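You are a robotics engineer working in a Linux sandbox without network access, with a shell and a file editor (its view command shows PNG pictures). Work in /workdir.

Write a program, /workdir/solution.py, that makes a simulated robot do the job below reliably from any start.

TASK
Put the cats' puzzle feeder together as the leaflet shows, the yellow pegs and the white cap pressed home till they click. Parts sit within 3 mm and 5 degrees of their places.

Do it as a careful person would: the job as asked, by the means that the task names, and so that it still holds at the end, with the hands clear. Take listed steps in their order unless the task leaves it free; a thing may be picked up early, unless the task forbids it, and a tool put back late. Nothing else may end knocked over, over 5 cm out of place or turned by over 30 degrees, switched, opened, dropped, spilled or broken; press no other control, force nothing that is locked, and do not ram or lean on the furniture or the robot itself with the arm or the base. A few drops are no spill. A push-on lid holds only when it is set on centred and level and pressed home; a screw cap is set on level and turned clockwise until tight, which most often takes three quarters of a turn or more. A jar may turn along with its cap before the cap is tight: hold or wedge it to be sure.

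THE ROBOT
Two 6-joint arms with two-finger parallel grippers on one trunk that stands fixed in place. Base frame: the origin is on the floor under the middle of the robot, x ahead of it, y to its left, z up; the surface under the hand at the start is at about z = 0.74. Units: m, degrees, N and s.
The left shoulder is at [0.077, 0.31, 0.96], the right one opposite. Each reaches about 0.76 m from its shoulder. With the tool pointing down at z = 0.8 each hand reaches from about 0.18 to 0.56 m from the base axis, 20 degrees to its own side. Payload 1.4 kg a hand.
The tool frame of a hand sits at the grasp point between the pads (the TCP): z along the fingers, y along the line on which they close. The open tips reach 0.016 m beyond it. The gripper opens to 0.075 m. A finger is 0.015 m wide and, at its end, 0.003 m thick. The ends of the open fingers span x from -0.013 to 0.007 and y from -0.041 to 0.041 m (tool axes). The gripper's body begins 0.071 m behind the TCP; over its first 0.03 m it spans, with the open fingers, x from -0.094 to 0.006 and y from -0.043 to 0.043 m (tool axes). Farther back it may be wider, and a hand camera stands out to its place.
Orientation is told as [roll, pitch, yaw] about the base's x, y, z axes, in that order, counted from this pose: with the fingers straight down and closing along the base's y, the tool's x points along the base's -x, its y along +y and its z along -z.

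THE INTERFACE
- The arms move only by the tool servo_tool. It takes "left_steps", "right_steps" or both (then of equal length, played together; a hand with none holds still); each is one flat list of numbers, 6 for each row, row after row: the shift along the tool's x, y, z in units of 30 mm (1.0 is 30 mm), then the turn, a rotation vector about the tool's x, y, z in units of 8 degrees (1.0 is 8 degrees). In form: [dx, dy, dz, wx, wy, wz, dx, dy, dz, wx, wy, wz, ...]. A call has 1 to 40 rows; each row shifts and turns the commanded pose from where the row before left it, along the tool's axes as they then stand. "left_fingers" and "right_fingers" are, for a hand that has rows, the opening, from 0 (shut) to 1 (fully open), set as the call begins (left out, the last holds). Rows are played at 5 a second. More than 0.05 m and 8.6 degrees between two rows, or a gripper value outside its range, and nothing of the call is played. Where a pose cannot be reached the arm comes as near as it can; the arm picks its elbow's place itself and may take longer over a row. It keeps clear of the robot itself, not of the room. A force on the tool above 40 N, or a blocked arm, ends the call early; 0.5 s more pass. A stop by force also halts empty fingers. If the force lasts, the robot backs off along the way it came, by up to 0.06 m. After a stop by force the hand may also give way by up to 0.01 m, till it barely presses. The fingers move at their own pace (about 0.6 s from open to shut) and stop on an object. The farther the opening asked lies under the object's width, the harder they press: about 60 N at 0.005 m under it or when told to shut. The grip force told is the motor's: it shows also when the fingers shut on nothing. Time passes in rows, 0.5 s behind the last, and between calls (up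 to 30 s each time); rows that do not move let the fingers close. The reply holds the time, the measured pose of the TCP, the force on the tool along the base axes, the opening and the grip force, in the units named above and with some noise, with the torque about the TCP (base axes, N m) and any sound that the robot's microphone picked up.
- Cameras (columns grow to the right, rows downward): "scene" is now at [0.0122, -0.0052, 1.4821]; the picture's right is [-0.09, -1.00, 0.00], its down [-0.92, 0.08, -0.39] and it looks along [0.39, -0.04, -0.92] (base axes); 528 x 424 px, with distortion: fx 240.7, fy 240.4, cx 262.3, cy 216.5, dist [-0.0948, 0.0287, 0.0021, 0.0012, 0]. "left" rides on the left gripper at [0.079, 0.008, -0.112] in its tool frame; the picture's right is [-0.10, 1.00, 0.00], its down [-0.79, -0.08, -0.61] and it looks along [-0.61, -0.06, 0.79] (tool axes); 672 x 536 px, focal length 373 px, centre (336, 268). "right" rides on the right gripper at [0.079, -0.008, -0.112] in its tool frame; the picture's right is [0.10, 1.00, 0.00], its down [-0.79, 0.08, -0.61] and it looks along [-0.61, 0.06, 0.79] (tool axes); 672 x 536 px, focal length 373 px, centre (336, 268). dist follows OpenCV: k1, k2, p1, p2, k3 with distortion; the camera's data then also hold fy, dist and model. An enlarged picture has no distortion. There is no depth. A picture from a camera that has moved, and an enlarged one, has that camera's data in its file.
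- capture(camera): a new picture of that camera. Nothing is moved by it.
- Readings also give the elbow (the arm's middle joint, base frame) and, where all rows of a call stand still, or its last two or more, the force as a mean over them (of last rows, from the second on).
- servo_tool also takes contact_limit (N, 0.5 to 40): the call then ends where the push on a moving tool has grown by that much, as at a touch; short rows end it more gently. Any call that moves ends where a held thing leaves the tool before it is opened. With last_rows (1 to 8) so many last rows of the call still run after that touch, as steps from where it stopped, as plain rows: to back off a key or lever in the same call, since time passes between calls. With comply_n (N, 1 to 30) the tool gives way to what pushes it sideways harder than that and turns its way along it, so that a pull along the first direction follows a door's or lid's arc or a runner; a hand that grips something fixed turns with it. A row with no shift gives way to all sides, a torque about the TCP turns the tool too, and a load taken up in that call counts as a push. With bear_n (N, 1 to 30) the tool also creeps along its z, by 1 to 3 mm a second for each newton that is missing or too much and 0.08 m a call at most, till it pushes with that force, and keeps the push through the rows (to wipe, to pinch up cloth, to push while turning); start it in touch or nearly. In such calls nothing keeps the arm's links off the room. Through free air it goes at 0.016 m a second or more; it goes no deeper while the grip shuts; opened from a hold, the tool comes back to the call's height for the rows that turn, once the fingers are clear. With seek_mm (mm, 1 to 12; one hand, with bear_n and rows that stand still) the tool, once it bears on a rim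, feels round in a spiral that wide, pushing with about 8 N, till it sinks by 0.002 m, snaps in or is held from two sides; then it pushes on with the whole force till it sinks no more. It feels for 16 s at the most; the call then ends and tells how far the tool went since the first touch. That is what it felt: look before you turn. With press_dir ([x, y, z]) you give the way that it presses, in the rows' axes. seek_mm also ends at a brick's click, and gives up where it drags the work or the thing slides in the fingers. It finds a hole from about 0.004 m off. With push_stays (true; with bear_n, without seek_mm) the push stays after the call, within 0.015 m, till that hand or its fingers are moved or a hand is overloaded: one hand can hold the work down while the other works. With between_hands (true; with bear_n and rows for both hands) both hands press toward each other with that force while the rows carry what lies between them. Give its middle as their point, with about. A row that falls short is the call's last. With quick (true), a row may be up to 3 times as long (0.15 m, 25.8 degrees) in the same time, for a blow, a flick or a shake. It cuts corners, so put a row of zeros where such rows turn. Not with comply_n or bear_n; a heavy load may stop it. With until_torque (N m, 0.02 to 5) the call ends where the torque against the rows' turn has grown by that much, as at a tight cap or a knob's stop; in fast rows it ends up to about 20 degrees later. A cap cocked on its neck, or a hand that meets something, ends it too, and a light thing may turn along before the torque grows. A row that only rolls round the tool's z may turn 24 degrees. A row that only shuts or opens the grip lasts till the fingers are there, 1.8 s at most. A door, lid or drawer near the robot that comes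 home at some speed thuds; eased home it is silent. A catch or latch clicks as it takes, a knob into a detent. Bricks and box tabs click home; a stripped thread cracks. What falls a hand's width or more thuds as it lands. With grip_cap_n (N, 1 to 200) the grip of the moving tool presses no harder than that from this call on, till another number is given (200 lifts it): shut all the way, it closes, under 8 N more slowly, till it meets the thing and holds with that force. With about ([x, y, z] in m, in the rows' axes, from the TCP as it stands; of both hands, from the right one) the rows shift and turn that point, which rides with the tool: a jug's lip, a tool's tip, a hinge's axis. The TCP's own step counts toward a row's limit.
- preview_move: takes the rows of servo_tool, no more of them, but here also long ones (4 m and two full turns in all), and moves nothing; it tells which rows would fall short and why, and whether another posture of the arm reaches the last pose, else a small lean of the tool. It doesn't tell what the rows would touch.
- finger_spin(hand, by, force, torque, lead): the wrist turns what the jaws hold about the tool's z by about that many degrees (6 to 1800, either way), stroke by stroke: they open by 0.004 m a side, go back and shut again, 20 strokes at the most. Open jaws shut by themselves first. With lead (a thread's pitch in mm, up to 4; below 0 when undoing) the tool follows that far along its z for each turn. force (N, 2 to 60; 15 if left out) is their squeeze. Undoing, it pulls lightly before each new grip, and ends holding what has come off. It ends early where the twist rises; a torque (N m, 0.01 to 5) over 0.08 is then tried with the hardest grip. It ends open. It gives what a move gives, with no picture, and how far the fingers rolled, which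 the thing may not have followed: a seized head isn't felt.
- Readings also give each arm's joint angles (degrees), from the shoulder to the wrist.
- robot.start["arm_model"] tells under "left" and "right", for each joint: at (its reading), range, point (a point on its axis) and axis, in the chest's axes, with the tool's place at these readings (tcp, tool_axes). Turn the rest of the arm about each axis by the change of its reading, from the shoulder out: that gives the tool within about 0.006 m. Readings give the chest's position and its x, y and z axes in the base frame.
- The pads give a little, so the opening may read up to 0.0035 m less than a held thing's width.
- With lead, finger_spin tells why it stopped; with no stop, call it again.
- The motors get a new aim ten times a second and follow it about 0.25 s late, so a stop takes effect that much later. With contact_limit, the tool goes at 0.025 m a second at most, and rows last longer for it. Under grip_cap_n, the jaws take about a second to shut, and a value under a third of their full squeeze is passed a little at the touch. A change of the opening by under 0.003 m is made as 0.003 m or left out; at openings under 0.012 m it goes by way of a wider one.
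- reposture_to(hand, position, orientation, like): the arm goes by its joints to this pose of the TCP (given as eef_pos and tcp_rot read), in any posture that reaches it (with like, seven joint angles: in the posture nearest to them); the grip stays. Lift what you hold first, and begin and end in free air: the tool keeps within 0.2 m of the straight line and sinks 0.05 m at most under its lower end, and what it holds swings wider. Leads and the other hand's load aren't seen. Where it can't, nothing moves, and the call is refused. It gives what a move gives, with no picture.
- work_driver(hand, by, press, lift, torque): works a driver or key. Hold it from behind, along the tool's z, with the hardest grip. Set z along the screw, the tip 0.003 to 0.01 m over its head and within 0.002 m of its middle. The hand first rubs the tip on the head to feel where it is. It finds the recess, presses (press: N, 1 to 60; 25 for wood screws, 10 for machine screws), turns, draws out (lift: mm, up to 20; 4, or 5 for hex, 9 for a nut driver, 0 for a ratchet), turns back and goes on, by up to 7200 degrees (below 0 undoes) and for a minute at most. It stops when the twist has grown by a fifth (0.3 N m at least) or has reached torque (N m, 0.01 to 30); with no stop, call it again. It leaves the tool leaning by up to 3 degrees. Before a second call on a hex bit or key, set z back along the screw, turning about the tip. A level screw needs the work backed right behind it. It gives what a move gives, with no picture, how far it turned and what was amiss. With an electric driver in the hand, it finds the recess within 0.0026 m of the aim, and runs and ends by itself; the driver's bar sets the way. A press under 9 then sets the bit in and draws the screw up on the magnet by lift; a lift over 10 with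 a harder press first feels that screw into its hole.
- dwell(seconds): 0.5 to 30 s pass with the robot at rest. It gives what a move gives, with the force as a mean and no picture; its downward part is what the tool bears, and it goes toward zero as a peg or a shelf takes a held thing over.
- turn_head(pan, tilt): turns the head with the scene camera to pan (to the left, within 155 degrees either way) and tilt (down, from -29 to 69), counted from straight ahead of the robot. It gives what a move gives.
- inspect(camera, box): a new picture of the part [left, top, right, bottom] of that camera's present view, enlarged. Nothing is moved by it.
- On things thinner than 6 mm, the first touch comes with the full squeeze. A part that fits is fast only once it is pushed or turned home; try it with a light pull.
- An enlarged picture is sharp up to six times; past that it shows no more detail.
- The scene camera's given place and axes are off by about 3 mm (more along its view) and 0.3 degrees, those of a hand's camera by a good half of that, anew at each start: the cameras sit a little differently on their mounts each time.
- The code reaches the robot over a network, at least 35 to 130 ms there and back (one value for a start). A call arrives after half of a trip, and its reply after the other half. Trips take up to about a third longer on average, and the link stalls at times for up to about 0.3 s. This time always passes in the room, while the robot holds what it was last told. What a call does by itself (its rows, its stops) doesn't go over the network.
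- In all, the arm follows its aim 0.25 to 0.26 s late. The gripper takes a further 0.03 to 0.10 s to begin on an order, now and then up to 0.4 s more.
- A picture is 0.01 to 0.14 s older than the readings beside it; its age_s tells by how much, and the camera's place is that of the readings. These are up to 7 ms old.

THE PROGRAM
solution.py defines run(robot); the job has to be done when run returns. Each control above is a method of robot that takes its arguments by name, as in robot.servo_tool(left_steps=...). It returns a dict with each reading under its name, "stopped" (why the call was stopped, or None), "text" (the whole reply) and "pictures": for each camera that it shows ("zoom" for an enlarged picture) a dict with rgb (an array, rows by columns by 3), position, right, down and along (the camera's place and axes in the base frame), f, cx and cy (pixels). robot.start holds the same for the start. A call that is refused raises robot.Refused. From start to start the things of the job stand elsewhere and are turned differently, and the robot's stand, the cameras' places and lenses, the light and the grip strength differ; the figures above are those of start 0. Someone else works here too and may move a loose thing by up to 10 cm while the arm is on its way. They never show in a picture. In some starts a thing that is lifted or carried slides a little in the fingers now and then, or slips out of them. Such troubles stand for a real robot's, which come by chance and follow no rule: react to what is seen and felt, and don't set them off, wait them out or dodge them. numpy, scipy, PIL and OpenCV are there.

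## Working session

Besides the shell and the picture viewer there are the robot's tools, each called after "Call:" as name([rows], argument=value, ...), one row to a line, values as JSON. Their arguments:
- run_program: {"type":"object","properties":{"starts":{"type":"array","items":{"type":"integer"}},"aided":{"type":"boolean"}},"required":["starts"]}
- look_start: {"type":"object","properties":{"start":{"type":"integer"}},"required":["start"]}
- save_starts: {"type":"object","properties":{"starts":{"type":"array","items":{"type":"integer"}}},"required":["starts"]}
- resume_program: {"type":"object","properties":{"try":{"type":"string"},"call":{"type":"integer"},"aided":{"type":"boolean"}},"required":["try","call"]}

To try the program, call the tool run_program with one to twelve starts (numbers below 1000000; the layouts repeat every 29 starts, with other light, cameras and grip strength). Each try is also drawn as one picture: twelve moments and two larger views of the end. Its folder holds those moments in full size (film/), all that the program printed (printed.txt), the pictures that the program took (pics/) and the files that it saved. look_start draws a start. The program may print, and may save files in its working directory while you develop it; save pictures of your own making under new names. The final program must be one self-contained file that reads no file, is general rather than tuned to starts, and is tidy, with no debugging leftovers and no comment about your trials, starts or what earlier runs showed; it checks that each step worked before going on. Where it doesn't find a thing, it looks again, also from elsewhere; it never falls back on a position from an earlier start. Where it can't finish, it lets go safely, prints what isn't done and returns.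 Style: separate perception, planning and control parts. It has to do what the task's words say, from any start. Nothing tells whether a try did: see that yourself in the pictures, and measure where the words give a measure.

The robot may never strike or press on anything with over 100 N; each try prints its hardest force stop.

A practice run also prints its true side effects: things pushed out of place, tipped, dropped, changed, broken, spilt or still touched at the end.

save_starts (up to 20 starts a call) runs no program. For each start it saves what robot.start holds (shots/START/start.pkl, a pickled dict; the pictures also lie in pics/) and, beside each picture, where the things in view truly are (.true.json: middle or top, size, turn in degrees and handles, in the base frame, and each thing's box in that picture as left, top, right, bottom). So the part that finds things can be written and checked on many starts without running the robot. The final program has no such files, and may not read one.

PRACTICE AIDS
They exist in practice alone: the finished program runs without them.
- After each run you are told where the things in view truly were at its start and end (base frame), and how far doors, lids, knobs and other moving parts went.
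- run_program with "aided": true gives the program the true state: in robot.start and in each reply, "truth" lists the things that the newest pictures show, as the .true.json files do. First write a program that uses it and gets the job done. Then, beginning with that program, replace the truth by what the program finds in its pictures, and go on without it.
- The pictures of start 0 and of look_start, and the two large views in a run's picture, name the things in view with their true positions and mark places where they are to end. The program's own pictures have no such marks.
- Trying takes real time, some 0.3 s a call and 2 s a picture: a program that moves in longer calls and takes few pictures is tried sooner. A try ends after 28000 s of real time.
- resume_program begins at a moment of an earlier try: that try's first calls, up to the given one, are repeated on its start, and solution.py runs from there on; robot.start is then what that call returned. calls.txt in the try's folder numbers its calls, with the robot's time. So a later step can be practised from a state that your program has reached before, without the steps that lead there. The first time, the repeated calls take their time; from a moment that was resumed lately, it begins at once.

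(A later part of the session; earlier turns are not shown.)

View /workdir/runs/002_start0/pics/001_zoom.png

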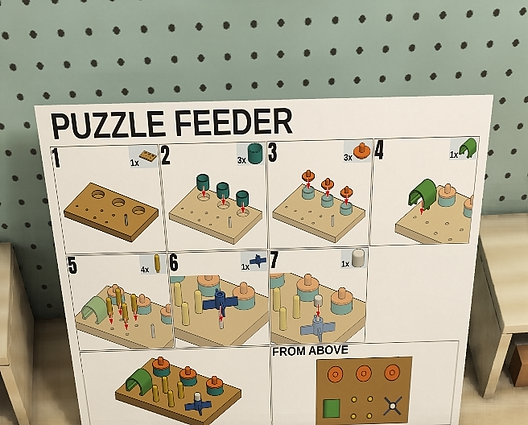

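View /workdir/runs/002_start0/pics/002_zoom.png

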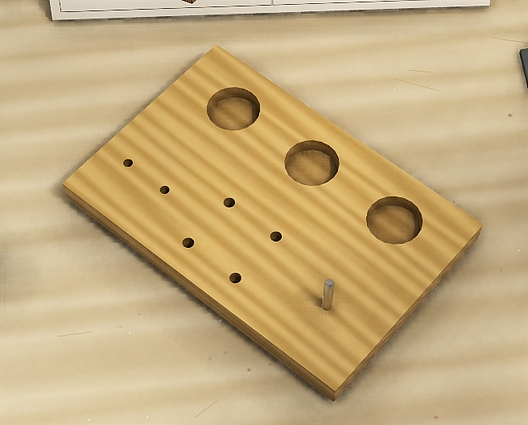

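View /workdir/runs/002_start0/pics/003_zoom.png

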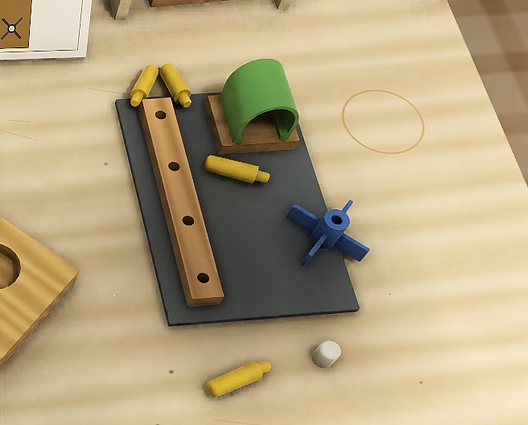

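View /workdir/runs/002_start0/pics/004_zoom.png

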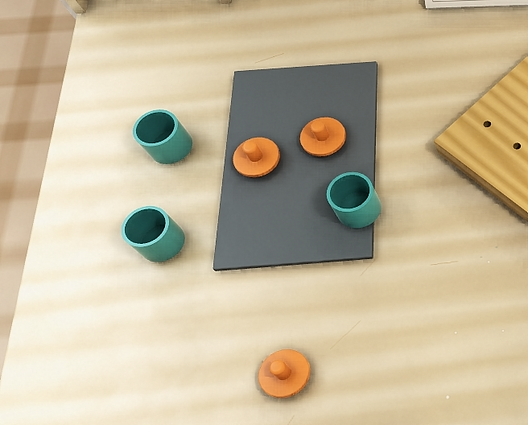

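View /workdir/runs/002_start0/film.png

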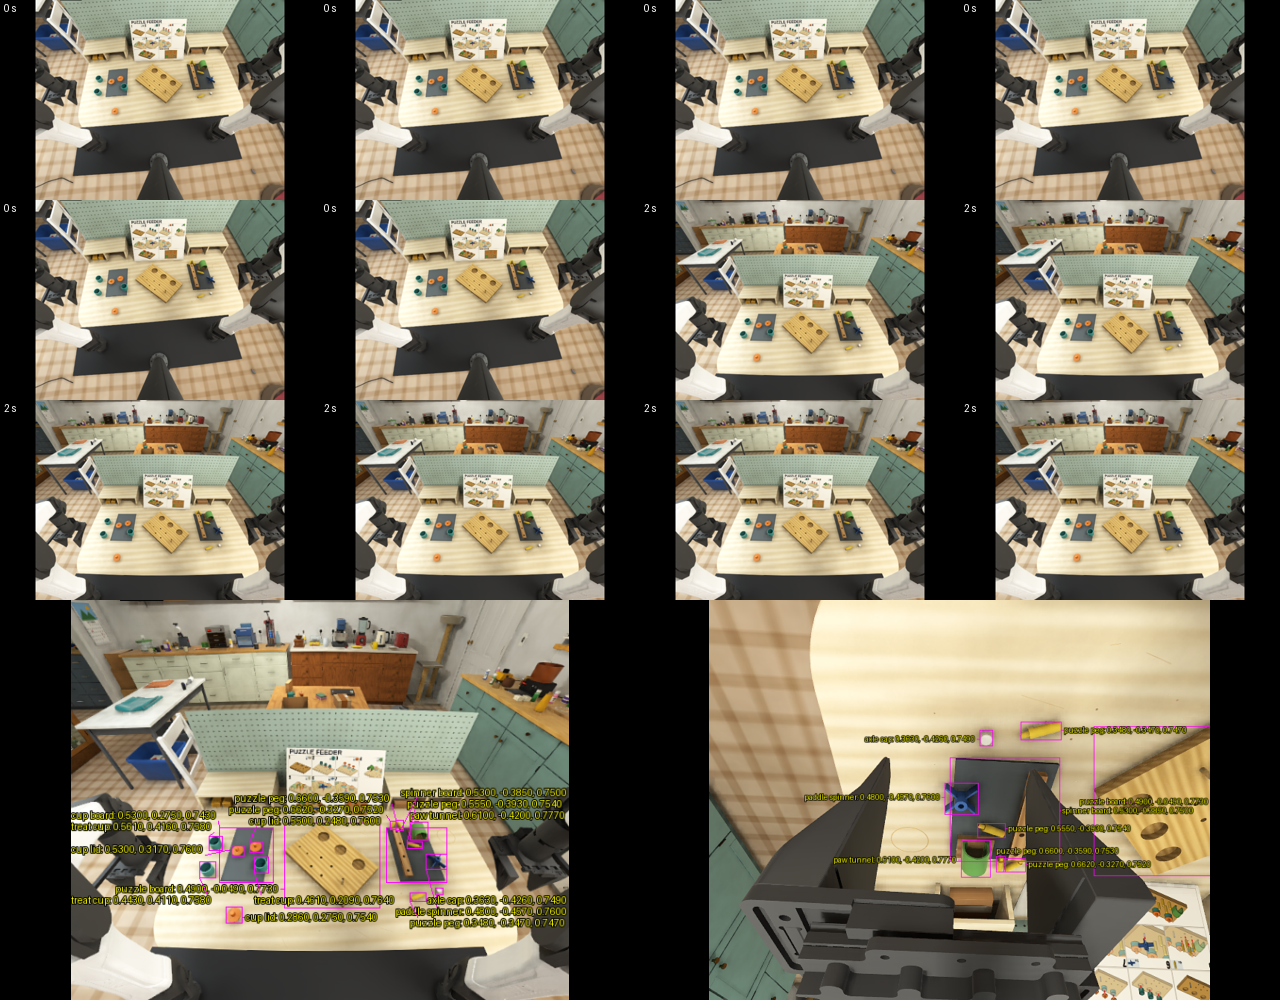

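```bash
cd /workdir; ls shots/1 shots/1/pics; cat shots/1/pics/000_scene.true.json | head -c 1500; echo; python3 - <<'EOF'
import json,pickle,numpy as np,cv2
ims=[]
for s in range(15):
    st=pickle.load(open(f'shots/{s}/start.pkl','rb'))
    t=json.load(open(f'shots/{s}/pics/000_scene.true.json'))
    print('---',s, st['head pan, tilt'], st['left_eef_pos'], st['right_eef_pos'], st['chest position'])
    L=t if isinstance(t,list) else t['things']
    for o in L:
        print('   ',o['name'],o['centre'],o['size'],o['yaw'],o['tilt'],o['foot_top_z'])
    im=st['pictures']['scene']['rgb']
    ims.append(im)
EOF
```

```text
shots/1:
pics
start.pkl

shots/1/pics:
000_left.json
000_left.png
000_left.true.json
000_right.json
000_right.png
000_right.true.json
000_scene.json
000_scene.png
000_scene.true.json
{"time_s": 0.0, "things": [{"name": "puzzle board", "centre": [0.45, 0.035, 0.773], "size": [0.3, 0.2, 0.066], "yaw": -47.0, "tilt": 0, "foot_top_z": [0.74, 0.806], "box": [209, 208, 332, 312]}, {"name": "treat cup", "centre": [0.274, 0.274, 0.758], "size": [0.046, 0.046, 0.036], "yaw": -152.0, "tilt": 0, "foot_top_z": [0.74, 0.776], "box": [163, 291, 184, 313]}, {"name": "cup lid", "centre": [0.397, 0.378, 0.759], "size": [0.048, 0.048, 0.029], "yaw": -155.0, "tilt": 16, "foot_top_z": [0.736, 0.782], "box": [146, 249, 161, 265]}, {"name": "treat cup", "centre": [0.517, 0.371, 0.764], "size": [0.046, 0.046, 0.036], "yaw": 96.0, "tilt": 0, "foot_top_z": [0.746, 0.782]}, {"name": "cup lid", "centre": [0.487, 0.513, 0.754], "size": [0.048, 0.048, 0.029], "yaw": -71.0, "tilt": 0, "foot_top_z": [0.74, 0.769], "box": [116, 223, 131, 236]}, {"name": "cup lid", "centre": [0.59, 0.507, 0.754], "size": [0.048, 0.048, 0.029], "yaw": -155.0, "tilt": 0, "foot_top_z": [0.74, 0.769], "box":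 [130, 199, 145, 210]}, {"name": "paw tunnel", "centre": [0.572, -0.199, 0.77], "size": [0.053, 0.056, 0.058], "yaw": -80.0, "tilt": 23, "foot_top_z": [0.73, 0.811], "box": [338, 214, 360, 237]}, {"name": "paddle spinner", "centre": [0.522, -0.377, 0.76], "size": [0.076, 0.076, 0.029], "yaw": -100.0, "tilt": 0, "foot_top_z": [0.746, 0.775], "box": [394, 237, 421, 261]}, {"name": "puzzle peg", "centre": [0.369, -0.238, 0.747], "size": [0.016, 0.016, 0.058], "yaw": 3.0, "tilt": 91, "foot_top_z": [0.737, 0.7
--- 0 [-5.1, 66.8] [0.2678, 0.4532, 0.9649] [0.2523, -0.4696, 1.0208] [0.0001, 0.0001, 0.9599]
    puzzle board [0.49, -0.049, 0.773] [0.3, 0.2, 0.066] -135.0 0 [0.74, 0.806]
    treat cup [0.461, 0.209, 0.764] [0.046, 0.046, 0.036] -170.0 0 [0.746, 0.782]
    cup lid [0.286, 0.275, 0.754] [0.048, 0.048, 0.029] -71.0 0 [0.74, 0.769]
    treat cup [0.443, 0.411, 0.758] [0.046, 0.046, 0.036] 97.0 0 [0.74, 0.776]
    cup lid [0.53, 0.317, 0.76] [0.048, 0.048, 0.029] -90.0 0 [0.746, 0.775]
    treat cup [0.561, 0.416, 0.758] [0.046, 0.046, 0.036] 158.0 0 [0.74, 0.776]
    cup lid [0.55, 0.248, 0.76] [0.048, 0.048, 0.029] -10.0 0 [0.746, 0.775]
    paw tunnel [0.61, -0.42, 0.777] [0.053, 0.056, 0.058] -90.0 0 [0.748, 0.805]
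    paddle spinner [0.48, -0.457, 0.76] [0.076, 0.076, 0.029] -135.0 0 [0.746, 0.775]
    puzzle peg [0.348, -0.347, 0.747] [0.016, 0.016, 0.058] -165.0 91 [0.737, 0.758]
    puzzle peg [0.662, -0.327, 0.752] [0.016, 0.016, 0.058] -74.0 100 [0.738, 0.766]
    puzzle peg [0.555, -0.393, 0.754] [0.016, 0.016, 0.058] 95.0 91 [0.745, 0.762]
    puzzle peg [0.66, -0.359, 0.753] [0.016, 0.016, 0.058] 56.0 102 [0.737, 0.768]
    axle cap [0.363, -0.426, 0.749] [0.018, 0.018, 0.018] -146.0 0 [0.74, 0.758]
    cup board [0.53, 0.275, 0.743] [0.16, 0.25, 0.006] -90.0 0 [0.74, 0.746]
    spinner board [0.53, -0.385, 0.75] [0.17, 0.25, 0.02] -90.0 0 [0.74, 0.76]
--- 1 [7.2, 52.7] [0.3417, 0.196, 0.9662] [0.2838, -0.4326, 1.0232] [0.0, -0.0, 0.96]
    puzzle board [0.45, 0.035, 0.773] [0.3, 0.2, 0.066] -47.0 0 [0.74, 0.806]
    treat cup [0.274, 0.274, 0.758] [0.046, 0.046, 0.036] -152.0 0 [0.74, 0.776]
    cup lid [0.397, 0.378, 0.759] [0.048, 0.048, 0.029] -155.0 16 [0.736, 0.782]
    treat cup [0.517, 0.371, 0.764] [0.046, 0.046, 0.036] 96.0 0 [0.746, 0.782]
    cup lid [0.487, 0.513, 0.754] [0.048, 0.048, 0.029] -71.0 0 [0.74, 0.769]
    cup lid [0.59, 0.507, 0.754] [0.048, 0.048, 0.029] -155.0 0 [0.74, 0.769]
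    paw tunnel [0.572, -0.199, 0.77] [0.053, 0.056, 0.058] -80.0 23 [0.73, 0.811]
    paddle spinner [0.522, -0.377, 0.76] [0.076, 0.076, 0.029] -100.0 0 [0.746, 0.775]
    puzzle peg [0.369, -0.238, 0.747] [0.016, 0.016, 0.058] 3.0 91 [0.737, 0.758]
    puzzle peg [0.652, -0.28, 0.753] [0.016, 0.016, 0.058] -125.0 91 [0.743, 0.764]
    puzzle peg [0.519, -0.291, 0.753] [0.016, 0.016, 0.058] -145.0 91 [0.743, 0.764]
    puzzle peg [0.61, -0.285, 0.753] [0.016, 0.016, 0.058] -93.0 91 [0.743, 0.764]
    axle cap [0.372, -0.313, 0.749] [0.018, 0.018, 0.018] 29.0 0 [0.74, 0.758]
    cup board [0.53, 0.375, 0.743] [0.16, 0.25, 0.006] -90.0 0 [0.74, 0.746]
    spinner board [0.541, -0.299, 0.75] [0.17, 0.25, 0.02] -87.0 0 [0.74, 0.76]
--- 2 [-0.7, 64.6] [0.2412, 0.4871, 0.9644] [0.2785, -0.4377, 0.9631] [0.0, -0.0001, 0.96]
    puzzle board [0.551, 0.035, 0.773] [0.3, 0.2, 0.066] 73.0 0 [0.74, 0.806]
    treat cup [0.331, 0.28, 0.758] [0.046, 0.046, 0.036] -66.0 0 [0.74, 0.776]
    cup lid [0.426, 0.378, 0.76] [0.048, 0.048, 0.029] 105.0 0 [0.746, 0.775]
    treat cup [0.53, 0.335, 0.764] [0.046, 0.046, 0.036] -90.0 0 [0.746, 0.782]
    cup lid [0.589, 0.405, 0.76] [0.048, 0.048, 0.029] -78.0 0 [0.746, 0.775]
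    treat cup [0.458, 0.509, 0.758] [0.046, 0.046, 0.036] 139.0 0 [0.74, 0.776]
    cup lid [0.632, 0.522, 0.754] [0.048, 0.048, 0.029] -5.0 0 [0.74, 0.769]
    paw tunnel [0.593, -0.275, 0.777] [0.053, 0.056, 0.058] -7.0 1 [0.748, 0.807]
    paddle spinner [0.509, -0.365, 0.76] [0.076, 0.076, 0.029] 0.0 0 [0.746, 0.775]
    puzzle peg [0.369, -0.261, 0.747] [0.016, 0.016, 0.058] 127.0 91 [0.737, 0.758]
    puzzle peg [0.487, -0.259, 0.753] [0.016, 0.016, 0.058] 105.0 91 [0.743, 0.764]
    puzzle peg [0.508, -0.205, 0.753] [0.016, 0.016, 0.058] -91.0 91 [0.743, 0.764]
    puzzle peg [0.498, -0.295, 0.753] [0.016, 0.016, 0.058] -26.0 91 [0.743, 0.764]
    axle cap [0.349, -0.331, 0.749] [0.018, 0.018, 0.018] -70.0 90 [0.74, 0.758]
    spinner board [0.53, -0.285, 0.75] [0.17, 0.25, 0.02] -90.0 0 [0.74, 0.76]
    cup board [0.53, 0.375, 0.743] [0.16, 0.25, 0.006] -90.0 0 [0.74, 0.746]
--- 3 [-5.6, 59.2] [0.3104, 0.1207, 0.9665] [0.2692, -0.4555, 0.9648] [0.0002, 0.0, 0.96]
    puzzle board [0.434, 0.001, 0.773] [0.3, 0.2, 0.066] -66.0 0 [0.74, 0.806]
    treat cup [0.457, 0.268, 0.764] [0.046, 0.046, 0.036] -33.0 0 [0.746, 0.782]
    cup lid [0.349, 0.322, 0.754] [0.048, 0.048, 0.029] 110.0 0 [0.74, 0.769]
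    treat cup [0.53, 0.285, 0.764] [0.046, 0.046, 0.036] -90.0 0 [0.746, 0.782]
    cup lid [0.501, 0.362, 0.76] [0.048, 0.048, 0.029] 71.0 0 [0.746, 0.775]
    treat cup [0.613, 0.285, 0.764] [0.046, 0.046, 0.036] -90.0 0 [0.746, 0.782]
    cup lid [0.6, 0.411, 0.759] [0.048, 0.048, 0.029] 24.0 18 [0.736, 0.783]
    paw tunnel [0.614, -0.417, 0.773] [0.053, 0.056, 0.058] -82.0 11 [0.739, 0.806]
    paddle spinner [0.485, -0.405, 0.76] [0.076, 0.076, 0.029] -172.0 0 [0.746, 0.775]
    puzzle peg [0.388, -0.25, 0.747] [0.016, 0.016, 0.058] -156.0 91 [0.737, 0.758]
    puzzle peg [0.5, -0.283, 0.777] [0.016, 0.016, 0.058] 0.0 0 [0.748, 0.806]
    puzzle peg [0.558, -0.392, 0.753] [0.016, 0.016, 0.058] 153.0 91 [0.743, 0.764]
    puzzle peg [0.579, -0.308, 0.753] [0.016, 0.016, 0.058] 80.0 91 [0.743, 0.764]
    axle cap [0.283, -0.367, 0.749] [0.018, 0.018, 0.018] 23.0 0 [0.74, 0.758]
    cup board [0.53, 0.325, 0.743] [0.16, 0.25, 0.006] -90.0 0 [0.74, 0.746]
    spinner board [0.53, -0.335, 0.75] [0.17, 0.25, 0.02] -90.0 0 [0.74, 0.76]
--- 4 [2.0, 60.7] [0.3478, 0.1883, 0.9661] [0.282, -0.4327, 0.9954] [0.0, 0.0001, 0.9601]
    puzzle board [0.508, 0.083, 0.773] [0.3, 0.2, 0.066] -52.0 0 [0.74, 0.806]
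    treat cup [0.247, 0.261, 0.758] [0.046, 0.046, 0.036] 166.0 0 [0.74, 0.776]
    cup lid [0.4, 0.384, 0.76] [0.048, 0.048, 0.029] -166.0 20 [0.736, 0.783]
    treat cup [0.532, 0.345, 0.764] [0.046, 0.046, 0.036] -53.0 0 [0.746, 0.782]
    cup lid [0.532, 0.465, 0.758] [0.048, 0.048, 0.029] -35.0 15 [0.736, 0.781]
    cup lid [0.634, 0.44, 0.76] [0.048, 0.048, 0.029] 141.0 0 [0.746, 0.775]
    paw tunnel [0.564, -0.151, 0.768] [0.053, 0.056, 0.058] 176.0 90 [0.74, 0.796]
    paddle spinner [0.515, -0.32, 0.76] [0.076, 0.076, 0.029] -45.0 0 [0.746, 0.775]
    puzzle peg [0.348, -0.232, 0.748] [0.016, 0.016, 0.058] 155.0 91 [0.739, 0.757]
    puzzle peg [0.689, -0.31, 0.747] [0.016, 0.016, 0.058] -177.0 91 [0.737, 0.758]
    puzzle peg [0.424, -0.434, 0.748] [0.016, 0.016, 0.058] -96.0 91 [0.738, 0.757]
    puzzle peg [0.66, -0.256, 0.752] [0.016, 0.016, 0.058] 46.0 74 [0.735, 0.77]
    axle cap [0.306, -0.323, 0.749] [0.018, 0.018, 0.018] -24.0 0 [0.74, 0.758]
    cup board [0.53, 0.375, 0.743] [0.16, 0.25, 0.006] -90.0 0 [0.74, 0.746]
    spinner board [0.53, -0.285, 0.75] [0.17, 0.25, 0.02] -90.0 0 [0.74, 0.76]
--- 5 [5.2, 59.4] [0.3341, 0.2111, 0.9666] [0.2851, -0.427, 0.9653] [-0.0, 0.0, 0.9601]
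    puzzle board [0.536, 0.019, 0.773] [0.3, 0.2, 0.066] -99.0 0 [0.74, 0.806]
    treat cup [0.32, 0.299, 0.758] [0.046, 0.046, 0.036] 16.0 0 [0.74, 0.776]
    cup lid [0.329, 0.385, 0.754] [0.048, 0.048, 0.029] -2.0 0 [0.74, 0.769]
    treat cup [0.525, 0.517, 0.758] [0.046, 0.046, 0.036] 157.0 0 [0.74, 0.776]
    treat cup [0.613, 0.335, 0.764] [0.046, 0.046, 0.036] -90.0 0 [0.746, 0.782]
    cup lid [0.624, 0.508, 0.754] [0.048, 0.048, 0.029] -123.0 0 [0.74, 0.769]
    paw tunnel [0.648, -0.384, 0.767] [0.053, 0.056, 0.058] -174.0 23 [0.73, 0.805]
    paddle spinner [0.515, -0.32, 0.76] [0.076, 0.076, 0.029] -45.0 0 [0.746, 0.775]
    puzzle peg [0.382, -0.211, 0.749] [0.016, 0.016, 0.058] -87.0 94 [0.737, 0.76]
    puzzle peg [0.585, -0.209, 0.753] [0.016, 0.016, 0.058] -86.0 91 [0.743, 0.764]
    puzzle peg [0.526, -0.16, 0.748] [0.016, 0.016, 0.058] -75.0 91 [0.736, 0.759]
    puzzle peg [0.394, -0.354, 0.751] [0.016, 0.016, 0.058] -128.0 78 [0.735, 0.767]
    axle cap [0.292, -0.307, 0.749] [0.018, 0.018, 0.018] -160.0 0 [0.74, 0.758]
    cup board [0.53, 0.375, 0.743] [0.16, 0.25, 0.006] -90.0 0 [0.74, 0.746]
    spinner board [0.53, -0.285, 0.75] [0.17, 0.25, 0.02] -90.0 0 [0.74, 0.76]
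--- 6 [17.3, 54.0] [0.3275, 0.2212, 1.0062] [0.2825, -0.4301, 0.9918] [-0.0, -0.0001, 0.9601]
    puzzle board [0.517, 0.111, 0.773] [0.3, 0.2, 0.066] 165.0 0 [0.74, 0.806]
    treat cup [0.276, 0.286, 0.758] [0.046, 0.046, 0.036] -146.0 0 [0.74, 0.776]
    cup lid [0.33, 0.476, 0.754] [0.048, 0.048, 0.029] 58.0 0 [0.74, 0.769]
    treat cup [0.48, 0.357, 0.764] [0.046, 0.046, 0.036] 67.0 0 [0.746, 0.782]
    cup lid [0.485, 0.45, 0.76] [0.048, 0.048, 0.029] 138.0 0 [0.746, 0.775]
    treat cup [0.551, 0.338, 0.764] [0.046, 0.046, 0.036] -98.0 0 [0.746, 0.782]
    cup lid [0.565, 0.462, 0.76] [0.048, 0.048, 0.029] -84.0 20 [0.736, 0.783]
    paw tunnel [0.61, -0.32, 0.777] [0.053, 0.056, 0.058] -90.0 0 [0.748, 0.805]
    paddle spinner [0.526, -0.34, 0.76] [0.076, 0.076, 0.029] -171.0 0 [0.746, 0.775]
    puzzle peg [0.422, -0.197, 0.753] [0.016, 0.016, 0.058] 37.0 102 [0.739, 0.767]
    puzzle peg [0.516, -0.206, 0.753] [0.016, 0.016, 0.058] -86.0 91 [0.743, 0.764]
    puzzle peg [0.527, -0.27, 0.753] [0.016, 0.016, 0.058] -126.0 91 [0.743, 0.764]
    puzzle peg [0.641, -0.404, 0.747] [0.016, 0.016, 0.058] -81.0 91 [0.737, 0.758]
    axle cap [0.435, -0.32, 0.755] [0.018, 0.018, 0.018] 0.0 0 [0.746, 0.764]
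    cup board [0.474, 0.389, 0.743] [0.16, 0.25, 0.006] -98.0 0 [0.74, 0.746]
    spinner board [0.53, -0.285, 0.75] [0.17, 0.25, 0.02] -90.0 0 [0.74, 0.76]
--- 7 [-3.6, 54.4] [0.2706, 0.4551, 0.9644] [0.2547, -0.4758, 0.965] [0.0002, -0.0001, 0.96]
    puzzle board [0.445, -0.057, 0.773] [0.3, 0.2, 0.066] 98.0 0 [0.74, 0.806]
    treat cup [0.464, 0.19, 0.763] [0.046, 0.046, 0.036] 66.0 17 [0.737, 0.789]
    cup lid [0.311, 0.385, 0.754] [0.048, 0.048, 0.029] -152.0 0 [0.74, 0.769]
    treat cup [0.468, 0.3, 0.764] [0.046, 0.046, 0.036] 86.0 0 [0.746, 0.782]
    cup lid [0.585, 0.401, 0.754] [0.048, 0.048, 0.029] -103.0 0 [0.74, 0.769]
    treat cup [0.617, 0.249, 0.764] [0.046, 0.046, 0.036] 159.0 0 [0.746, 0.782]
    cup lid [0.506, 0.424, 0.754] [0.048, 0.048, 0.029] 106.0 0 [0.74, 0.769]
    paw tunnel [0.62, -0.424, 0.777] [0.053, 0.056, 0.058] -86.0 0 [0.748, 0.805]
    paddle spinner [0.526, -0.431, 0.76] [0.076, 0.076, 0.029] -41.0 0 [0.746, 0.775]
    puzzle peg [0.34, -0.381, 0.747] [0.016, 0.016, 0.058] 137.0 91 [0.737, 0.758]
    puzzle peg [0.505, -0.345, 0.777] [0.016, 0.016, 0.058] 4.0 0 [0.748, 0.806]
    puzzle peg [0.658, -0.487, 0.747] [0.016, 0.016, 0.058] -88.0 91 [0.737, 0.758]
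    puzzle peg [0.641, -0.364, 0.753] [0.016, 0.016, 0.058] 98.0 91 [0.743, 0.764]
    axle cap [0.394, -0.407, 0.749] [0.018, 0.018, 0.018] -132.0 0 [0.74, 0.758]
    spinner board [0.538, -0.395, 0.75] [0.17, 0.25, 0.02] -86.0 0 [0.74, 0.76]
    cup board [0.53, 0.275, 0.743] [0.16, 0.25, 0.006] -90.0 0 [0.74, 0.746]
--- 8 [2.3, 60.0] [0.2997, 0.1462, 0.9662] [0.2752, -0.4473, 0.9645] [-0.0, -0.0002, 0.96]
    puzzle board [0.448, -0.028, 0.773] [0.3, 0.2, 0.066] -64.0 0 [0.74, 0.806]
    treat cup [0.455, 0.322, 0.764] [0.046, 0.046, 0.036] -72.0 0 [0.746, 0.782]
    cup lid [0.329, 0.362, 0.754] [0.048, 0.048, 0.029] -18.0 0 [0.74, 0.769]
    treat cup [0.471, 0.472, 0.758] [0.046, 0.046, 0.036] 55.0 0 [0.74, 0.776]
    cup lid [0.54, 0.336, 0.76] [0.048, 0.048, 0.029] -75.0 0 [0.746, 0.775]
    treat cup [0.618, 0.328, 0.764] [0.046, 0.046, 0.036] 154.0 0 [0.746, 0.782]
    cup lid [0.626, 0.42, 0.758] [0.048, 0.048, 0.029] 166.0 12 [0.738, 0.778]
    paw tunnel [0.61, -0.37, 0.777] [0.053, 0.056, 0.058] -90.0 0 [0.748, 0.805]
    paddle spinner [0.518, -0.382, 0.76] [0.076, 0.076, 0.029] 20.0 0 [0.746, 0.775]
    puzzle peg [0.446, -0.332, 0.753] [0.016, 0.016, 0.058] 126.0 91 [0.743, 0.764]
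    puzzle peg [0.625, -0.204, 0.748] [0.016, 0.016, 0.058] -102.0 91 [0.736, 0.76]
    puzzle peg [0.575, -0.314, 0.753] [0.016, 0.016, 0.058] -110.0 91 [0.743, 0.764]
    puzzle peg [0.581, -0.223, 0.748] [0.016, 0.016, 0.058] -116.0 91 [0.737, 0.759]
    axle cap [0.435, -0.37, 0.755] [0.018, 0.018, 0.018] 0.0 0 [0.746, 0.764]
    spinner board [0.53, -0.335, 0.75] [0.17, 0.25, 0.02] -90.0 0 [0.74, 0.76]
    cup board [0.53, 0.325, 0.743] [0.16, 0.25, 0.006] -90.0 0 [0.74, 0.746]
--- 9 [4.8, 65.6] [0.262, 0.4602, 1.0153] [0.3508, -0.1807, 0.9658] [-0.0, 0.0002, 0.9599]
    puzzle board [0.435, -0.048, 0.773] [0.3, 0.2, 0.066] 99.0 0 [0.74, 0.806]
    treat cup [0.432, 0.226, 0.764] [0.046, 0.046, 0.036] -87.0 0 [0.746, 0.782]
    cup lid [0.441, 0.391, 0.754] [0.048, 0.048, 0.029] -82.0 0 [0.74, 0.769]
    treat cup [0.529, 0.409, 0.758] [0.046, 0.046, 0.036] -98.0 0 [0.74, 0.776]
    cup lid [0.507, 0.254, 0.76] [0.048, 0.048, 0.029] -135.0 0 [0.746, 0.775]
    treat cup [0.598, 0.234, 0.764] [0.046, 0.046, 0.036] -87.0 0 [0.746, 0.782]
    cup lid [0.594, 0.316, 0.76] [0.048, 0.048, 0.029] -87.0 0 [0.746, 0.775]
    paw tunnel [0.702, -0.389, 0.768] [0.053, 0.056, 0.058] 99.0 90 [0.74, 0.796]
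    paddle spinner [0.521, -0.468, 0.76] [0.076, 0.076, 0.029] 169.0 0 [0.746, 0.775]
    puzzle peg [0.39, -0.334, 0.747] [0.016, 0.016, 0.058] 179.0 91 [0.737, 0.758]
    puzzle peg [0.678, -0.454, 0.749] [0.016, 0.016, 0.058] -83.0 94 [0.737, 0.76]
    puzzle peg [0.554, -0.39, 0.753] [0.016, 0.016, 0.058] -36.0 91 [0.743, 0.764]
    puzzle peg [0.664, -0.326, 0.752] [0.016, 0.016, 0.058] 61.0 99 [0.739, 0.764]
    axle cap [0.435, -0.42, 0.755] [0.018, 0.018, 0.018] 0.0 0 [0.746, 0.764]
    spinner board [0.53, -0.385, 0.75] [0.17, 0.25, 0.02] -90.0 0 [0.74, 0.76]
    cup board [0.513, 0.27, 0.743] [0.16, 0.25, 0.006] -87.0 0 [0.74, 0.746]
--- 10 [-4.1, 53.5] [0.2866, 0.426, 1.0066] [0.2312, -0.4964, 0.9649] [0.0001, -0.0, 0.96]
    puzzle board [0.481, -0.133, 0.773] [0.3, 0.2, 0.066] 161.0 0 [0.74, 0.806]
    treat cup [0.474, 0.162, 0.764] [0.046, 0.046, 0.036] -100.0 0 [0.746, 0.782]
    cup lid [0.35, 0.215, 0.754] [0.048, 0.048, 0.029] -43.0 0 [0.74, 0.769]
    treat cup [0.58, 0.185, 0.764] [0.046, 0.046, 0.036] -90.0 0 [0.746, 0.782]
    cup lid [0.539, 0.358, 0.754] [0.048, 0.048, 0.029] -31.0 0 [0.74, 0.769]
    treat cup [0.663, 0.185, 0.764] [0.046, 0.046, 0.036] -90.0 0 [0.746, 0.782]
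    cup lid [0.574, 0.265, 0.76] [0.048, 0.048, 0.029] -7.0 0 [0.746, 0.775]
    paw tunnel [0.705, -0.561, 0.768] [0.053, 0.056, 0.058] -153.0 90 [0.74, 0.796]
    paddle spinner [0.565, -0.47, 0.76] [0.076, 0.076, 0.029] -45.0 0 [0.746, 0.775]
    puzzle peg [0.416, -0.387, 0.747] [0.016, 0.016, 0.058] -154.0 91 [0.737, 0.758]
    puzzle peg [0.691, -0.41, 0.753] [0.016, 0.016, 0.058] 94.0 91 [0.743, 0.764]
    puzzle peg [0.644, -0.414, 0.765] [0.016, 0.016, 0.058] -179.0 88 [0.754, 0.776]
    puzzle peg [0.722, -0.365, 0.747] [0.016, 0.016, 0.058] 6.0 91 [0.737, 0.758]
    axle cap [0.417, -0.477, 0.749] [0.018, 0.018, 0.018] -139.0 180 [0.74, 0.758]
    spinner board [0.58, -0.435, 0.75] [0.17, 0.25, 0.02] -90.0 0 [0.74, 0.76]
    cup board [0.58, 0.225, 0.743] [0.16, 0.25, 0.006] -90.0 0 [0.74, 0.746]
--- 11 [-4.3, 62.7] [0.2838, 0.4302, 0.9649] [0.3208, -0.231, 0.9662] [-0.0, -0.0, 0.9602]
    puzzle board [0.599, -0.142, 0.773] [0.3, 0.2, 0.066] -70.0 0 [0.74, 0.806]
    treat cup [0.468, 0.132, 0.762] [0.046, 0.046, 0.036] -161.0 11 [0.738, 0.785]
    cup lid [0.466, 0.255, 0.76] [0.048, 0.048, 0.029] -124.0 0 [0.746, 0.775]
    treat cup [0.58, 0.185, 0.764] [0.046, 0.046, 0.036] -90.0 0 [0.746, 0.782]
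    cup lid [0.58, 0.267, 0.76] [0.048, 0.048, 0.029] -90.0 0 [0.746, 0.775]
    treat cup [0.663, 0.185, 0.764] [0.046, 0.046, 0.036] -90.0 0 [0.746, 0.782]
    cup lid [0.676, 0.318, 0.758] [0.048, 0.048, 0.029] -47.0 13 [0.736, 0.779]
    paw tunnel [0.697, -0.53, 0.767] [0.053, 0.056, 0.058] -146.0 23 [0.73, 0.805]
    paddle spinner [0.565, -0.47, 0.76] [0.076, 0.076, 0.029] -45.0 0 [0.746, 0.775]
    puzzle peg [0.41, -0.389, 0.747] [0.016, 0.016, 0.058] 166.0 91 [0.737, 0.758]
    puzzle peg [0.466, -0.531, 0.752] [0.016, 0.016, 0.058] -158.0 100 [0.737, 0.766]
    puzzle peg [0.577, -0.357, 0.753] [0.016, 0.016, 0.058] -96.0 91 [0.743, 0.764]
    puzzle peg [0.528, -0.322, 0.748] [0.016, 0.016, 0.058] 110.0 91 [0.736, 0.759]
    axle cap [0.485, -0.47, 0.755] [0.018, 0.018, 0.018] 0.0 0 [0.746, 0.764]
    spinner board [0.58, -0.435, 0.75] [0.17, 0.25, 0.02] -90.0 0 [0.74, 0.76]
    cup board [0.58, 0.225, 0.743] [0.16, 0.25, 0.006] -90.0 0 [0.74, 0.746]
--- 12 [-3.9, 60.3] [0.283, 0.4297, 0.9651] [0.3202, -0.232, 0.9649] [0.0001, 0.0001, 0.96]
    puzzle board [0.437, -0.086, 0.773] [0.3, 0.2, 0.066] -172.0 0 [0.74, 0.806]
    treat cup [0.46, 0.262, 0.764] [0.046, 0.046, 0.036] 177.0 0 [0.746, 0.782]
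    cup lid [0.334, 0.253, 0.754] [0.048, 0.048, 0.029] -114.0 0 [0.74, 0.769]
    treat cup [0.576, 0.229, 0.764] [0.046, 0.046, 0.036] -80.0 0 [0.746, 0.782]
    cup lid [0.483, 0.407, 0.754] [0.048, 0.048, 0.029] -159.0 0 [0.74, 0.769]
    treat cup [0.605, 0.415, 0.758] [0.046, 0.046, 0.036] 55.0 0 [0.74, 0.776]
    cup lid [0.56, 0.318, 0.76] [0.048, 0.048, 0.029] 105.0 0 [0.746, 0.775]
    paddle spinner [0.454, -0.469, 0.76] [0.076, 0.076, 0.029] 108.0 9 [0.738, 0.782]
    puzzle peg [0.436, -0.374, 0.753] [0.016, 0.016, 0.058] -150.0 91 [0.742, 0.765]
    puzzle peg [0.563, -0.258, 0.747] [0.016, 0.016, 0.058] 72.0 91 [0.737, 0.758]
    puzzle peg [0.685, -0.332, 0.747] [0.016, 0.016, 0.058] -13.0 91 [0.737, 0.758]
    puzzle peg [0.54, -0.518, 0.748] [0.016, 0.016, 0.058] 58.0 91 [0.736, 0.76]
    axle cap [0.345, -0.423, 0.749] [0.018, 0.018, 0.018] 86.0 0 [0.74, 0.758]
    spinner board [0.531, -0.385, 0.75] [0.17, 0.25, 0.02] -93.0 0 [0.74, 0.76]
    cup board [0.53, 0.275, 0.743] [0.16, 0.25, 0.006] -90.0 0 [0.74, 0.746]
--- 13 [-3.2, 63.4] [0.2463, 0.4806, 0.965] [0.275, -0.4433, 1.0052] [0.0001, -0.0001, 0.96]
    puzzle board [0.434, 0.07, 0.773] [0.3, 0.2, 0.066] -19.0 0 [0.74, 0.806]
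    treat cup [0.39, 0.264, 0.758] [0.046, 0.046, 0.036] -81.0 0 [0.74, 0.776]
    cup lid [0.273, 0.347, 0.754] [0.048, 0.048, 0.029] 131.0 0 [0.74, 0.769]
    treat cup [0.541, 0.355, 0.764] [0.046, 0.046, 0.036] 27.0 0 [0.746, 0.782]
    cup lid [0.541, 0.451, 0.76] [0.048, 0.048, 0.029] -120.0 0 [0.746, 0.775]
    treat cup [0.613, 0.335, 0.764] [0.046, 0.046, 0.036] -90.0 0 [0.746, 0.782]
    cup lid [0.613, 0.417, 0.76] [0.048, 0.048, 0.029] -90.0 0 [0.746, 0.775]
    paw tunnel [0.617, -0.395, 0.767] [0.053, 0.056, 0.058] 163.0 23 [0.73, 0.805]
    paddle spinner [0.522, -0.286, 0.76] [0.076, 0.076, 0.029] -114.0 0 [0.746, 0.775]
    puzzle peg [0.442, -0.287, 0.753] [0.016, 0.016, 0.058] 38.0 91 [0.743, 0.764]
    puzzle peg [0.671, -0.263, 0.747] [0.016, 0.016, 0.058] 2.0 91 [0.736, 0.759]
    puzzle peg [0.586, -0.208, 0.753] [0.016, 0.016, 0.058] -89.0 91 [0.743, 0.764]
    puzzle peg [0.448, -0.357, 0.753] [0.016, 0.016, 0.058] -64.0 91 [0.743, 0.764]
    axle cap [0.435, -0.32, 0.755] [0.018, 0.018, 0.018] 0.0 0 [0.746, 0.764]
    cup board [0.53, 0.375, 0.743] [0.16, 0.25, 0.006] -90.0 0 [0.74, 0.746]
    spinner board [0.53, -0.285, 0.75] [0.17, 0.25, 0.02] -90.0 0 [0.74, 0.76]
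--- 14 [3.2, 61.9] [0.2837, 0.1737, 1.0221] [0.2833, -0.4302, 0.9637] [-0.0001, 0.0001, 0.96]
    puzzle board [0.499, 0.04, 0.773] [0.3, 0.2, 0.066] -24.0 0 [0.74, 0.806]
    treat cup [0.267, 0.262, 0.758] [0.046, 0.046, 0.036] 126.0 0 [0.74, 0.776]
    cup lid [0.387, 0.492, 0.754] [0.048, 0.048, 0.029] 3.0 0 [0.74, 0.769]
    treat cup [0.603, 0.418, 0.764] [0.046, 0.046, 0.036] 96.0 0 [0.746, 0.782]
    cup lid [0.453, 0.423, 0.76] [0.048, 0.048, 0.029] -179.0 0 [0.746, 0.775]
    cup lid [0.51, 0.515, 0.754] [0.048, 0.048, 0.029] -55.0 0 [0.74, 0.769]
    paw tunnel [0.61, -0.325, 0.777] [0.053, 0.056, 0.058] -90.0 0 [0.748, 0.805]
    paddle spinner [0.509, -0.368, 0.76] [0.076, 0.076, 0.029] -125.0 0 [0.746, 0.775]
    puzzle peg [0.413, -0.253, 0.753] [0.016, 0.016, 0.058] -3.0 91 [0.743, 0.764]
    puzzle peg [0.515, -0.208, 0.753] [0.016, 0.016, 0.058] 96.0 91 [0.743, 0.764]
    puzzle peg [0.422, -0.341, 0.753] [0.016, 0.016, 0.058] 67.0 91 [0.743, 0.764]
    puzzle peg [0.613, -0.276, 0.754] [0.016, 0.016, 0.058] -113.0 91 [0.744, 0.763]
    axle cap [0.368, -0.328, 0.749] [0.018, 0.018, 0.018] 68.0 0 [0.74, 0.758]
    spinner board [0.53, -0.289, 0.75] [0.17, 0.25, 0.02] -90.0 0 [0.74, 0.76]
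    cup board [0.536, 0.361, 0.743] [0.16, 0.25, 0.006] -86.0 0 [0.74, 0.746]
```

```bash
cd /workdir; mkdir -p v; python3 - <<'EOF'
import json,pickle,numpy as np,cv2
ims=[]
for s in range(15):
    st=pickle.load(open(f'shots/{s}/start.pkl','rb'))
    p=st['pictures']['scene']
    im=p['rgb'].copy()
    if s<3: print({k:v for k,v in p.items() if k!='rgb'}, im.shape, {k:v for k,v in st['pictures']['right'].items() if k!='rgb'})
    im=cv2.resize(im,(528,424))[40:340]
    cv2.putText(im,str(s),(5,25),0,0.8,(255,0,0),2)
    ims.append(im)
M=np.vstack([np.hstack(ims[i*3:i*3+3]) for i in range(5)])
cv2.imwrite('v/m.png',M[...,::-1])
EOF
```

```text
{'position': array([ 0.0122, -0.0052,  1.4821]), 'right': array([-0.0894, -0.996 ,  0.    ]), 'down': array([-0.9155,  0.0822, -0.3939]), 'along': array([ 0.3923, -0.0352, -0.9191]), 'f': 240.7, 'cx': 262.3, 'cy': 216.5, 'fy': 240.4, 'dist': array([-0.0948,  0.0287,  0.0021,  0.0012,  0.    ]), 'model': 'radial', 'age_s': 0.048} (424, 528, 3) {'position': array([ 0.1726, -0.4773,  1.1341]), 'right': array([-0.0977,  0.9952, -0.0145]), 'down': array([0.7882, 0.0862, 0.6093]), 'along': array([ 0.6076,  0.0481, -0.7927]), 'f': 372.6, 'cx': 336.0, 'cy': 268.0, 'age_s': 0.044}
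{'position': array([0.0279, 0.0093, 1.4985]), 'right': array([ 0.1247, -0.9922,  0.    ]), 'down': array([-0.7895, -0.0992, -0.6056]), 'along': array([ 0.6009,  0.0755, -0.7957]), 'f': 289.2, 'cx': 262.3, 'cy': 216.5, 'fy': 289.0, 'dist': array([-0.0948,  0.0287,  0.0021,  0.0012,  0.    ]), 'model': 'radial', 'age_s': 0.026} (424, 528, 3) {'position': array([ 0.2043, -0.4379,  1.1356]), 'right': array([-0.0984,  0.9951, -0.0105]), 'down': array([0.7827, 0.0838, 0.6168]), 'along': array([ 0.6147,  0.0525, -0.7871]), 'f': 372.6, 'cx': 336.0, 'cy': 268.0, 'age_s': 0.016}
{'position': array([ 1.5200e-02, -8.0000e-04,  1.4845e+00]), 'right': array([-0.0131, -0.9999,  0.    ]), 'down': array([-0.9029,  0.0118, -0.4296]), 'along': array([ 0.4296, -0.0056, -0.903 ]), 'f': 252.7, 'cx': 262.3, 'cy': 216.5, 'fy': 252.5, 'dist': array([-0.0948,  0.0287,  0.0021,  0.0012,  0.    ]), 'model': 'radial', 'age_s': 0.039} (424, 528, 3) {'position': array([ 0.1986, -0.4451,  1.076 ]), 'right': array([-0.096 ,  0.9953, -0.0108]), 'down': array([0.7867, 0.0826, 0.6117]), 'along': array([ 0.6097,  0.0502, -0.791 ]), 'f': 372.6, 'cx': 336.0, 'cy': 268.0, 'age_s': 0.043}
```

View /workdir/v/m.png

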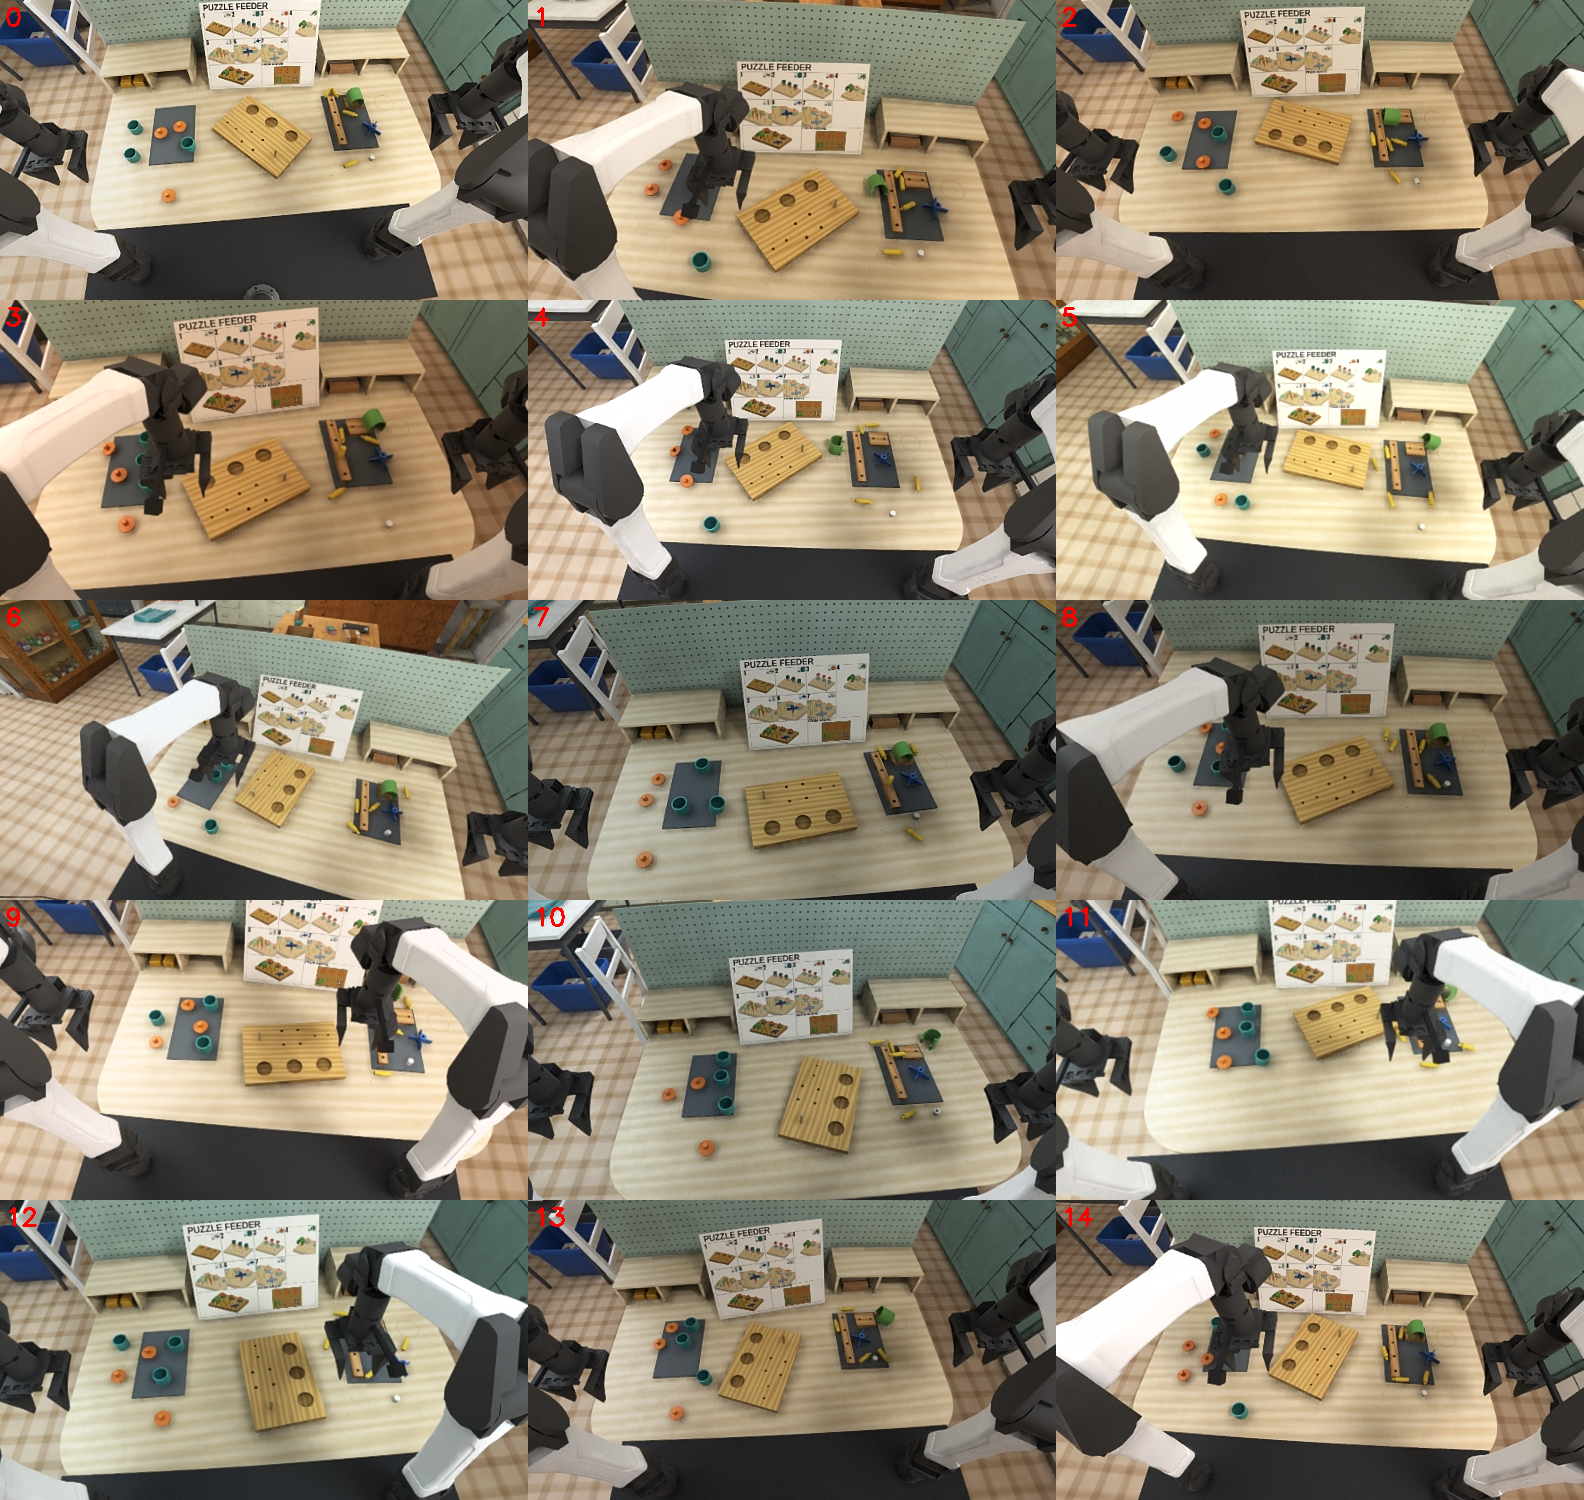

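```bash
cd /workdir; cat > solution.py <<'EOF'
import pickle,time,numpy as np
def show(r,h='right'):
    print(r['time'],r['stopped'],r[h+'_eef_pos'],r[h+'_tcp_rot'],r[h+'_force'],r[h+'_joint angles'],list(r['pictures'].keys()))
def run(robot):
    show(robot.start)
    print(type(robot.start['right_eef_pos']), repr(robot.start['right_eef_pos']),repr(robot.start['right_tcp_rot']), repr(robot.start['right_joint angles']))
    t=time.time()
    r=robot.servo_tool(right_steps=[0,0,0,0,0,0]); print(time.time()-t); print(r['text']); print(r.keys()); show(r)
    for i in range(3):
        r=robot.servo_tool(right_steps=[0,0,0,0,0,0]); show(r)
    r=robot.servo_tool(right_steps=[-1,0,0,0,0,0]*4); show(r)
    r=robot.servo_tool(right_steps=[0,0,0,0,0,0]); show(r)
    r=robot.servo_tool(right_steps=[0,0,0,0,0,0]); show(r)
    r=robot.servo_tool(right_steps=[0,1,0,0,0,0]*4); show(r)
    r=robot.servo_tool(right_steps=[0,0,1,0,0,0]*4); show(r)
    r=robot.servo_tool(right_steps=[0,0,0,0,0,0]); show(r)
    print('small steps y')
    for i in range(8):
        r=robot.servo_tool(right_steps=[0,1/30,0,0,0,0]); show(r)
    for i in range(12):
        r=robot.servo_tool(right_steps=[0,-1/30,0,0,0,0]); show(r)
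    print('small steps x')
    for i in range(8):
        r=robot.servo_tool(right_steps=[-1/30,0,0,0,0,0]); show(r)
    for i in range(12):
        r=robot.servo_tool(right_steps=[1/30,0,0,0,0,0]); show(r)
    print('small steps z')
    for i in range(12):
        r=robot.servo_tool(right_steps=[0,0,-1/30,0,0,0]); show(r)
    t=time.time()
    r=robot.preview_move(right_steps=[-10,0,0,0,0,0]); print(r['text'],r.keys(),time.time()-t)
    t=time.time()
    r=robot.capture(camera='right'); print(r['text'],r.keys(),time.time()-t)
    t=time.time()
    r=robot.inspect(camera='right',box=[224,150,448,330]); print(r['text'],r.keys(),time.time()-t)
    print({k:v for k,v in r['pictures']['zoom'].items() if k!='rgb'}, r['pictures']['zoom']['rgb'].shape)
    t=time.time()
    r=robot.dwell(seconds=0.5); print(r['text'],r.keys(),time.time()-t)
EOF
```

```text
(no output)
```

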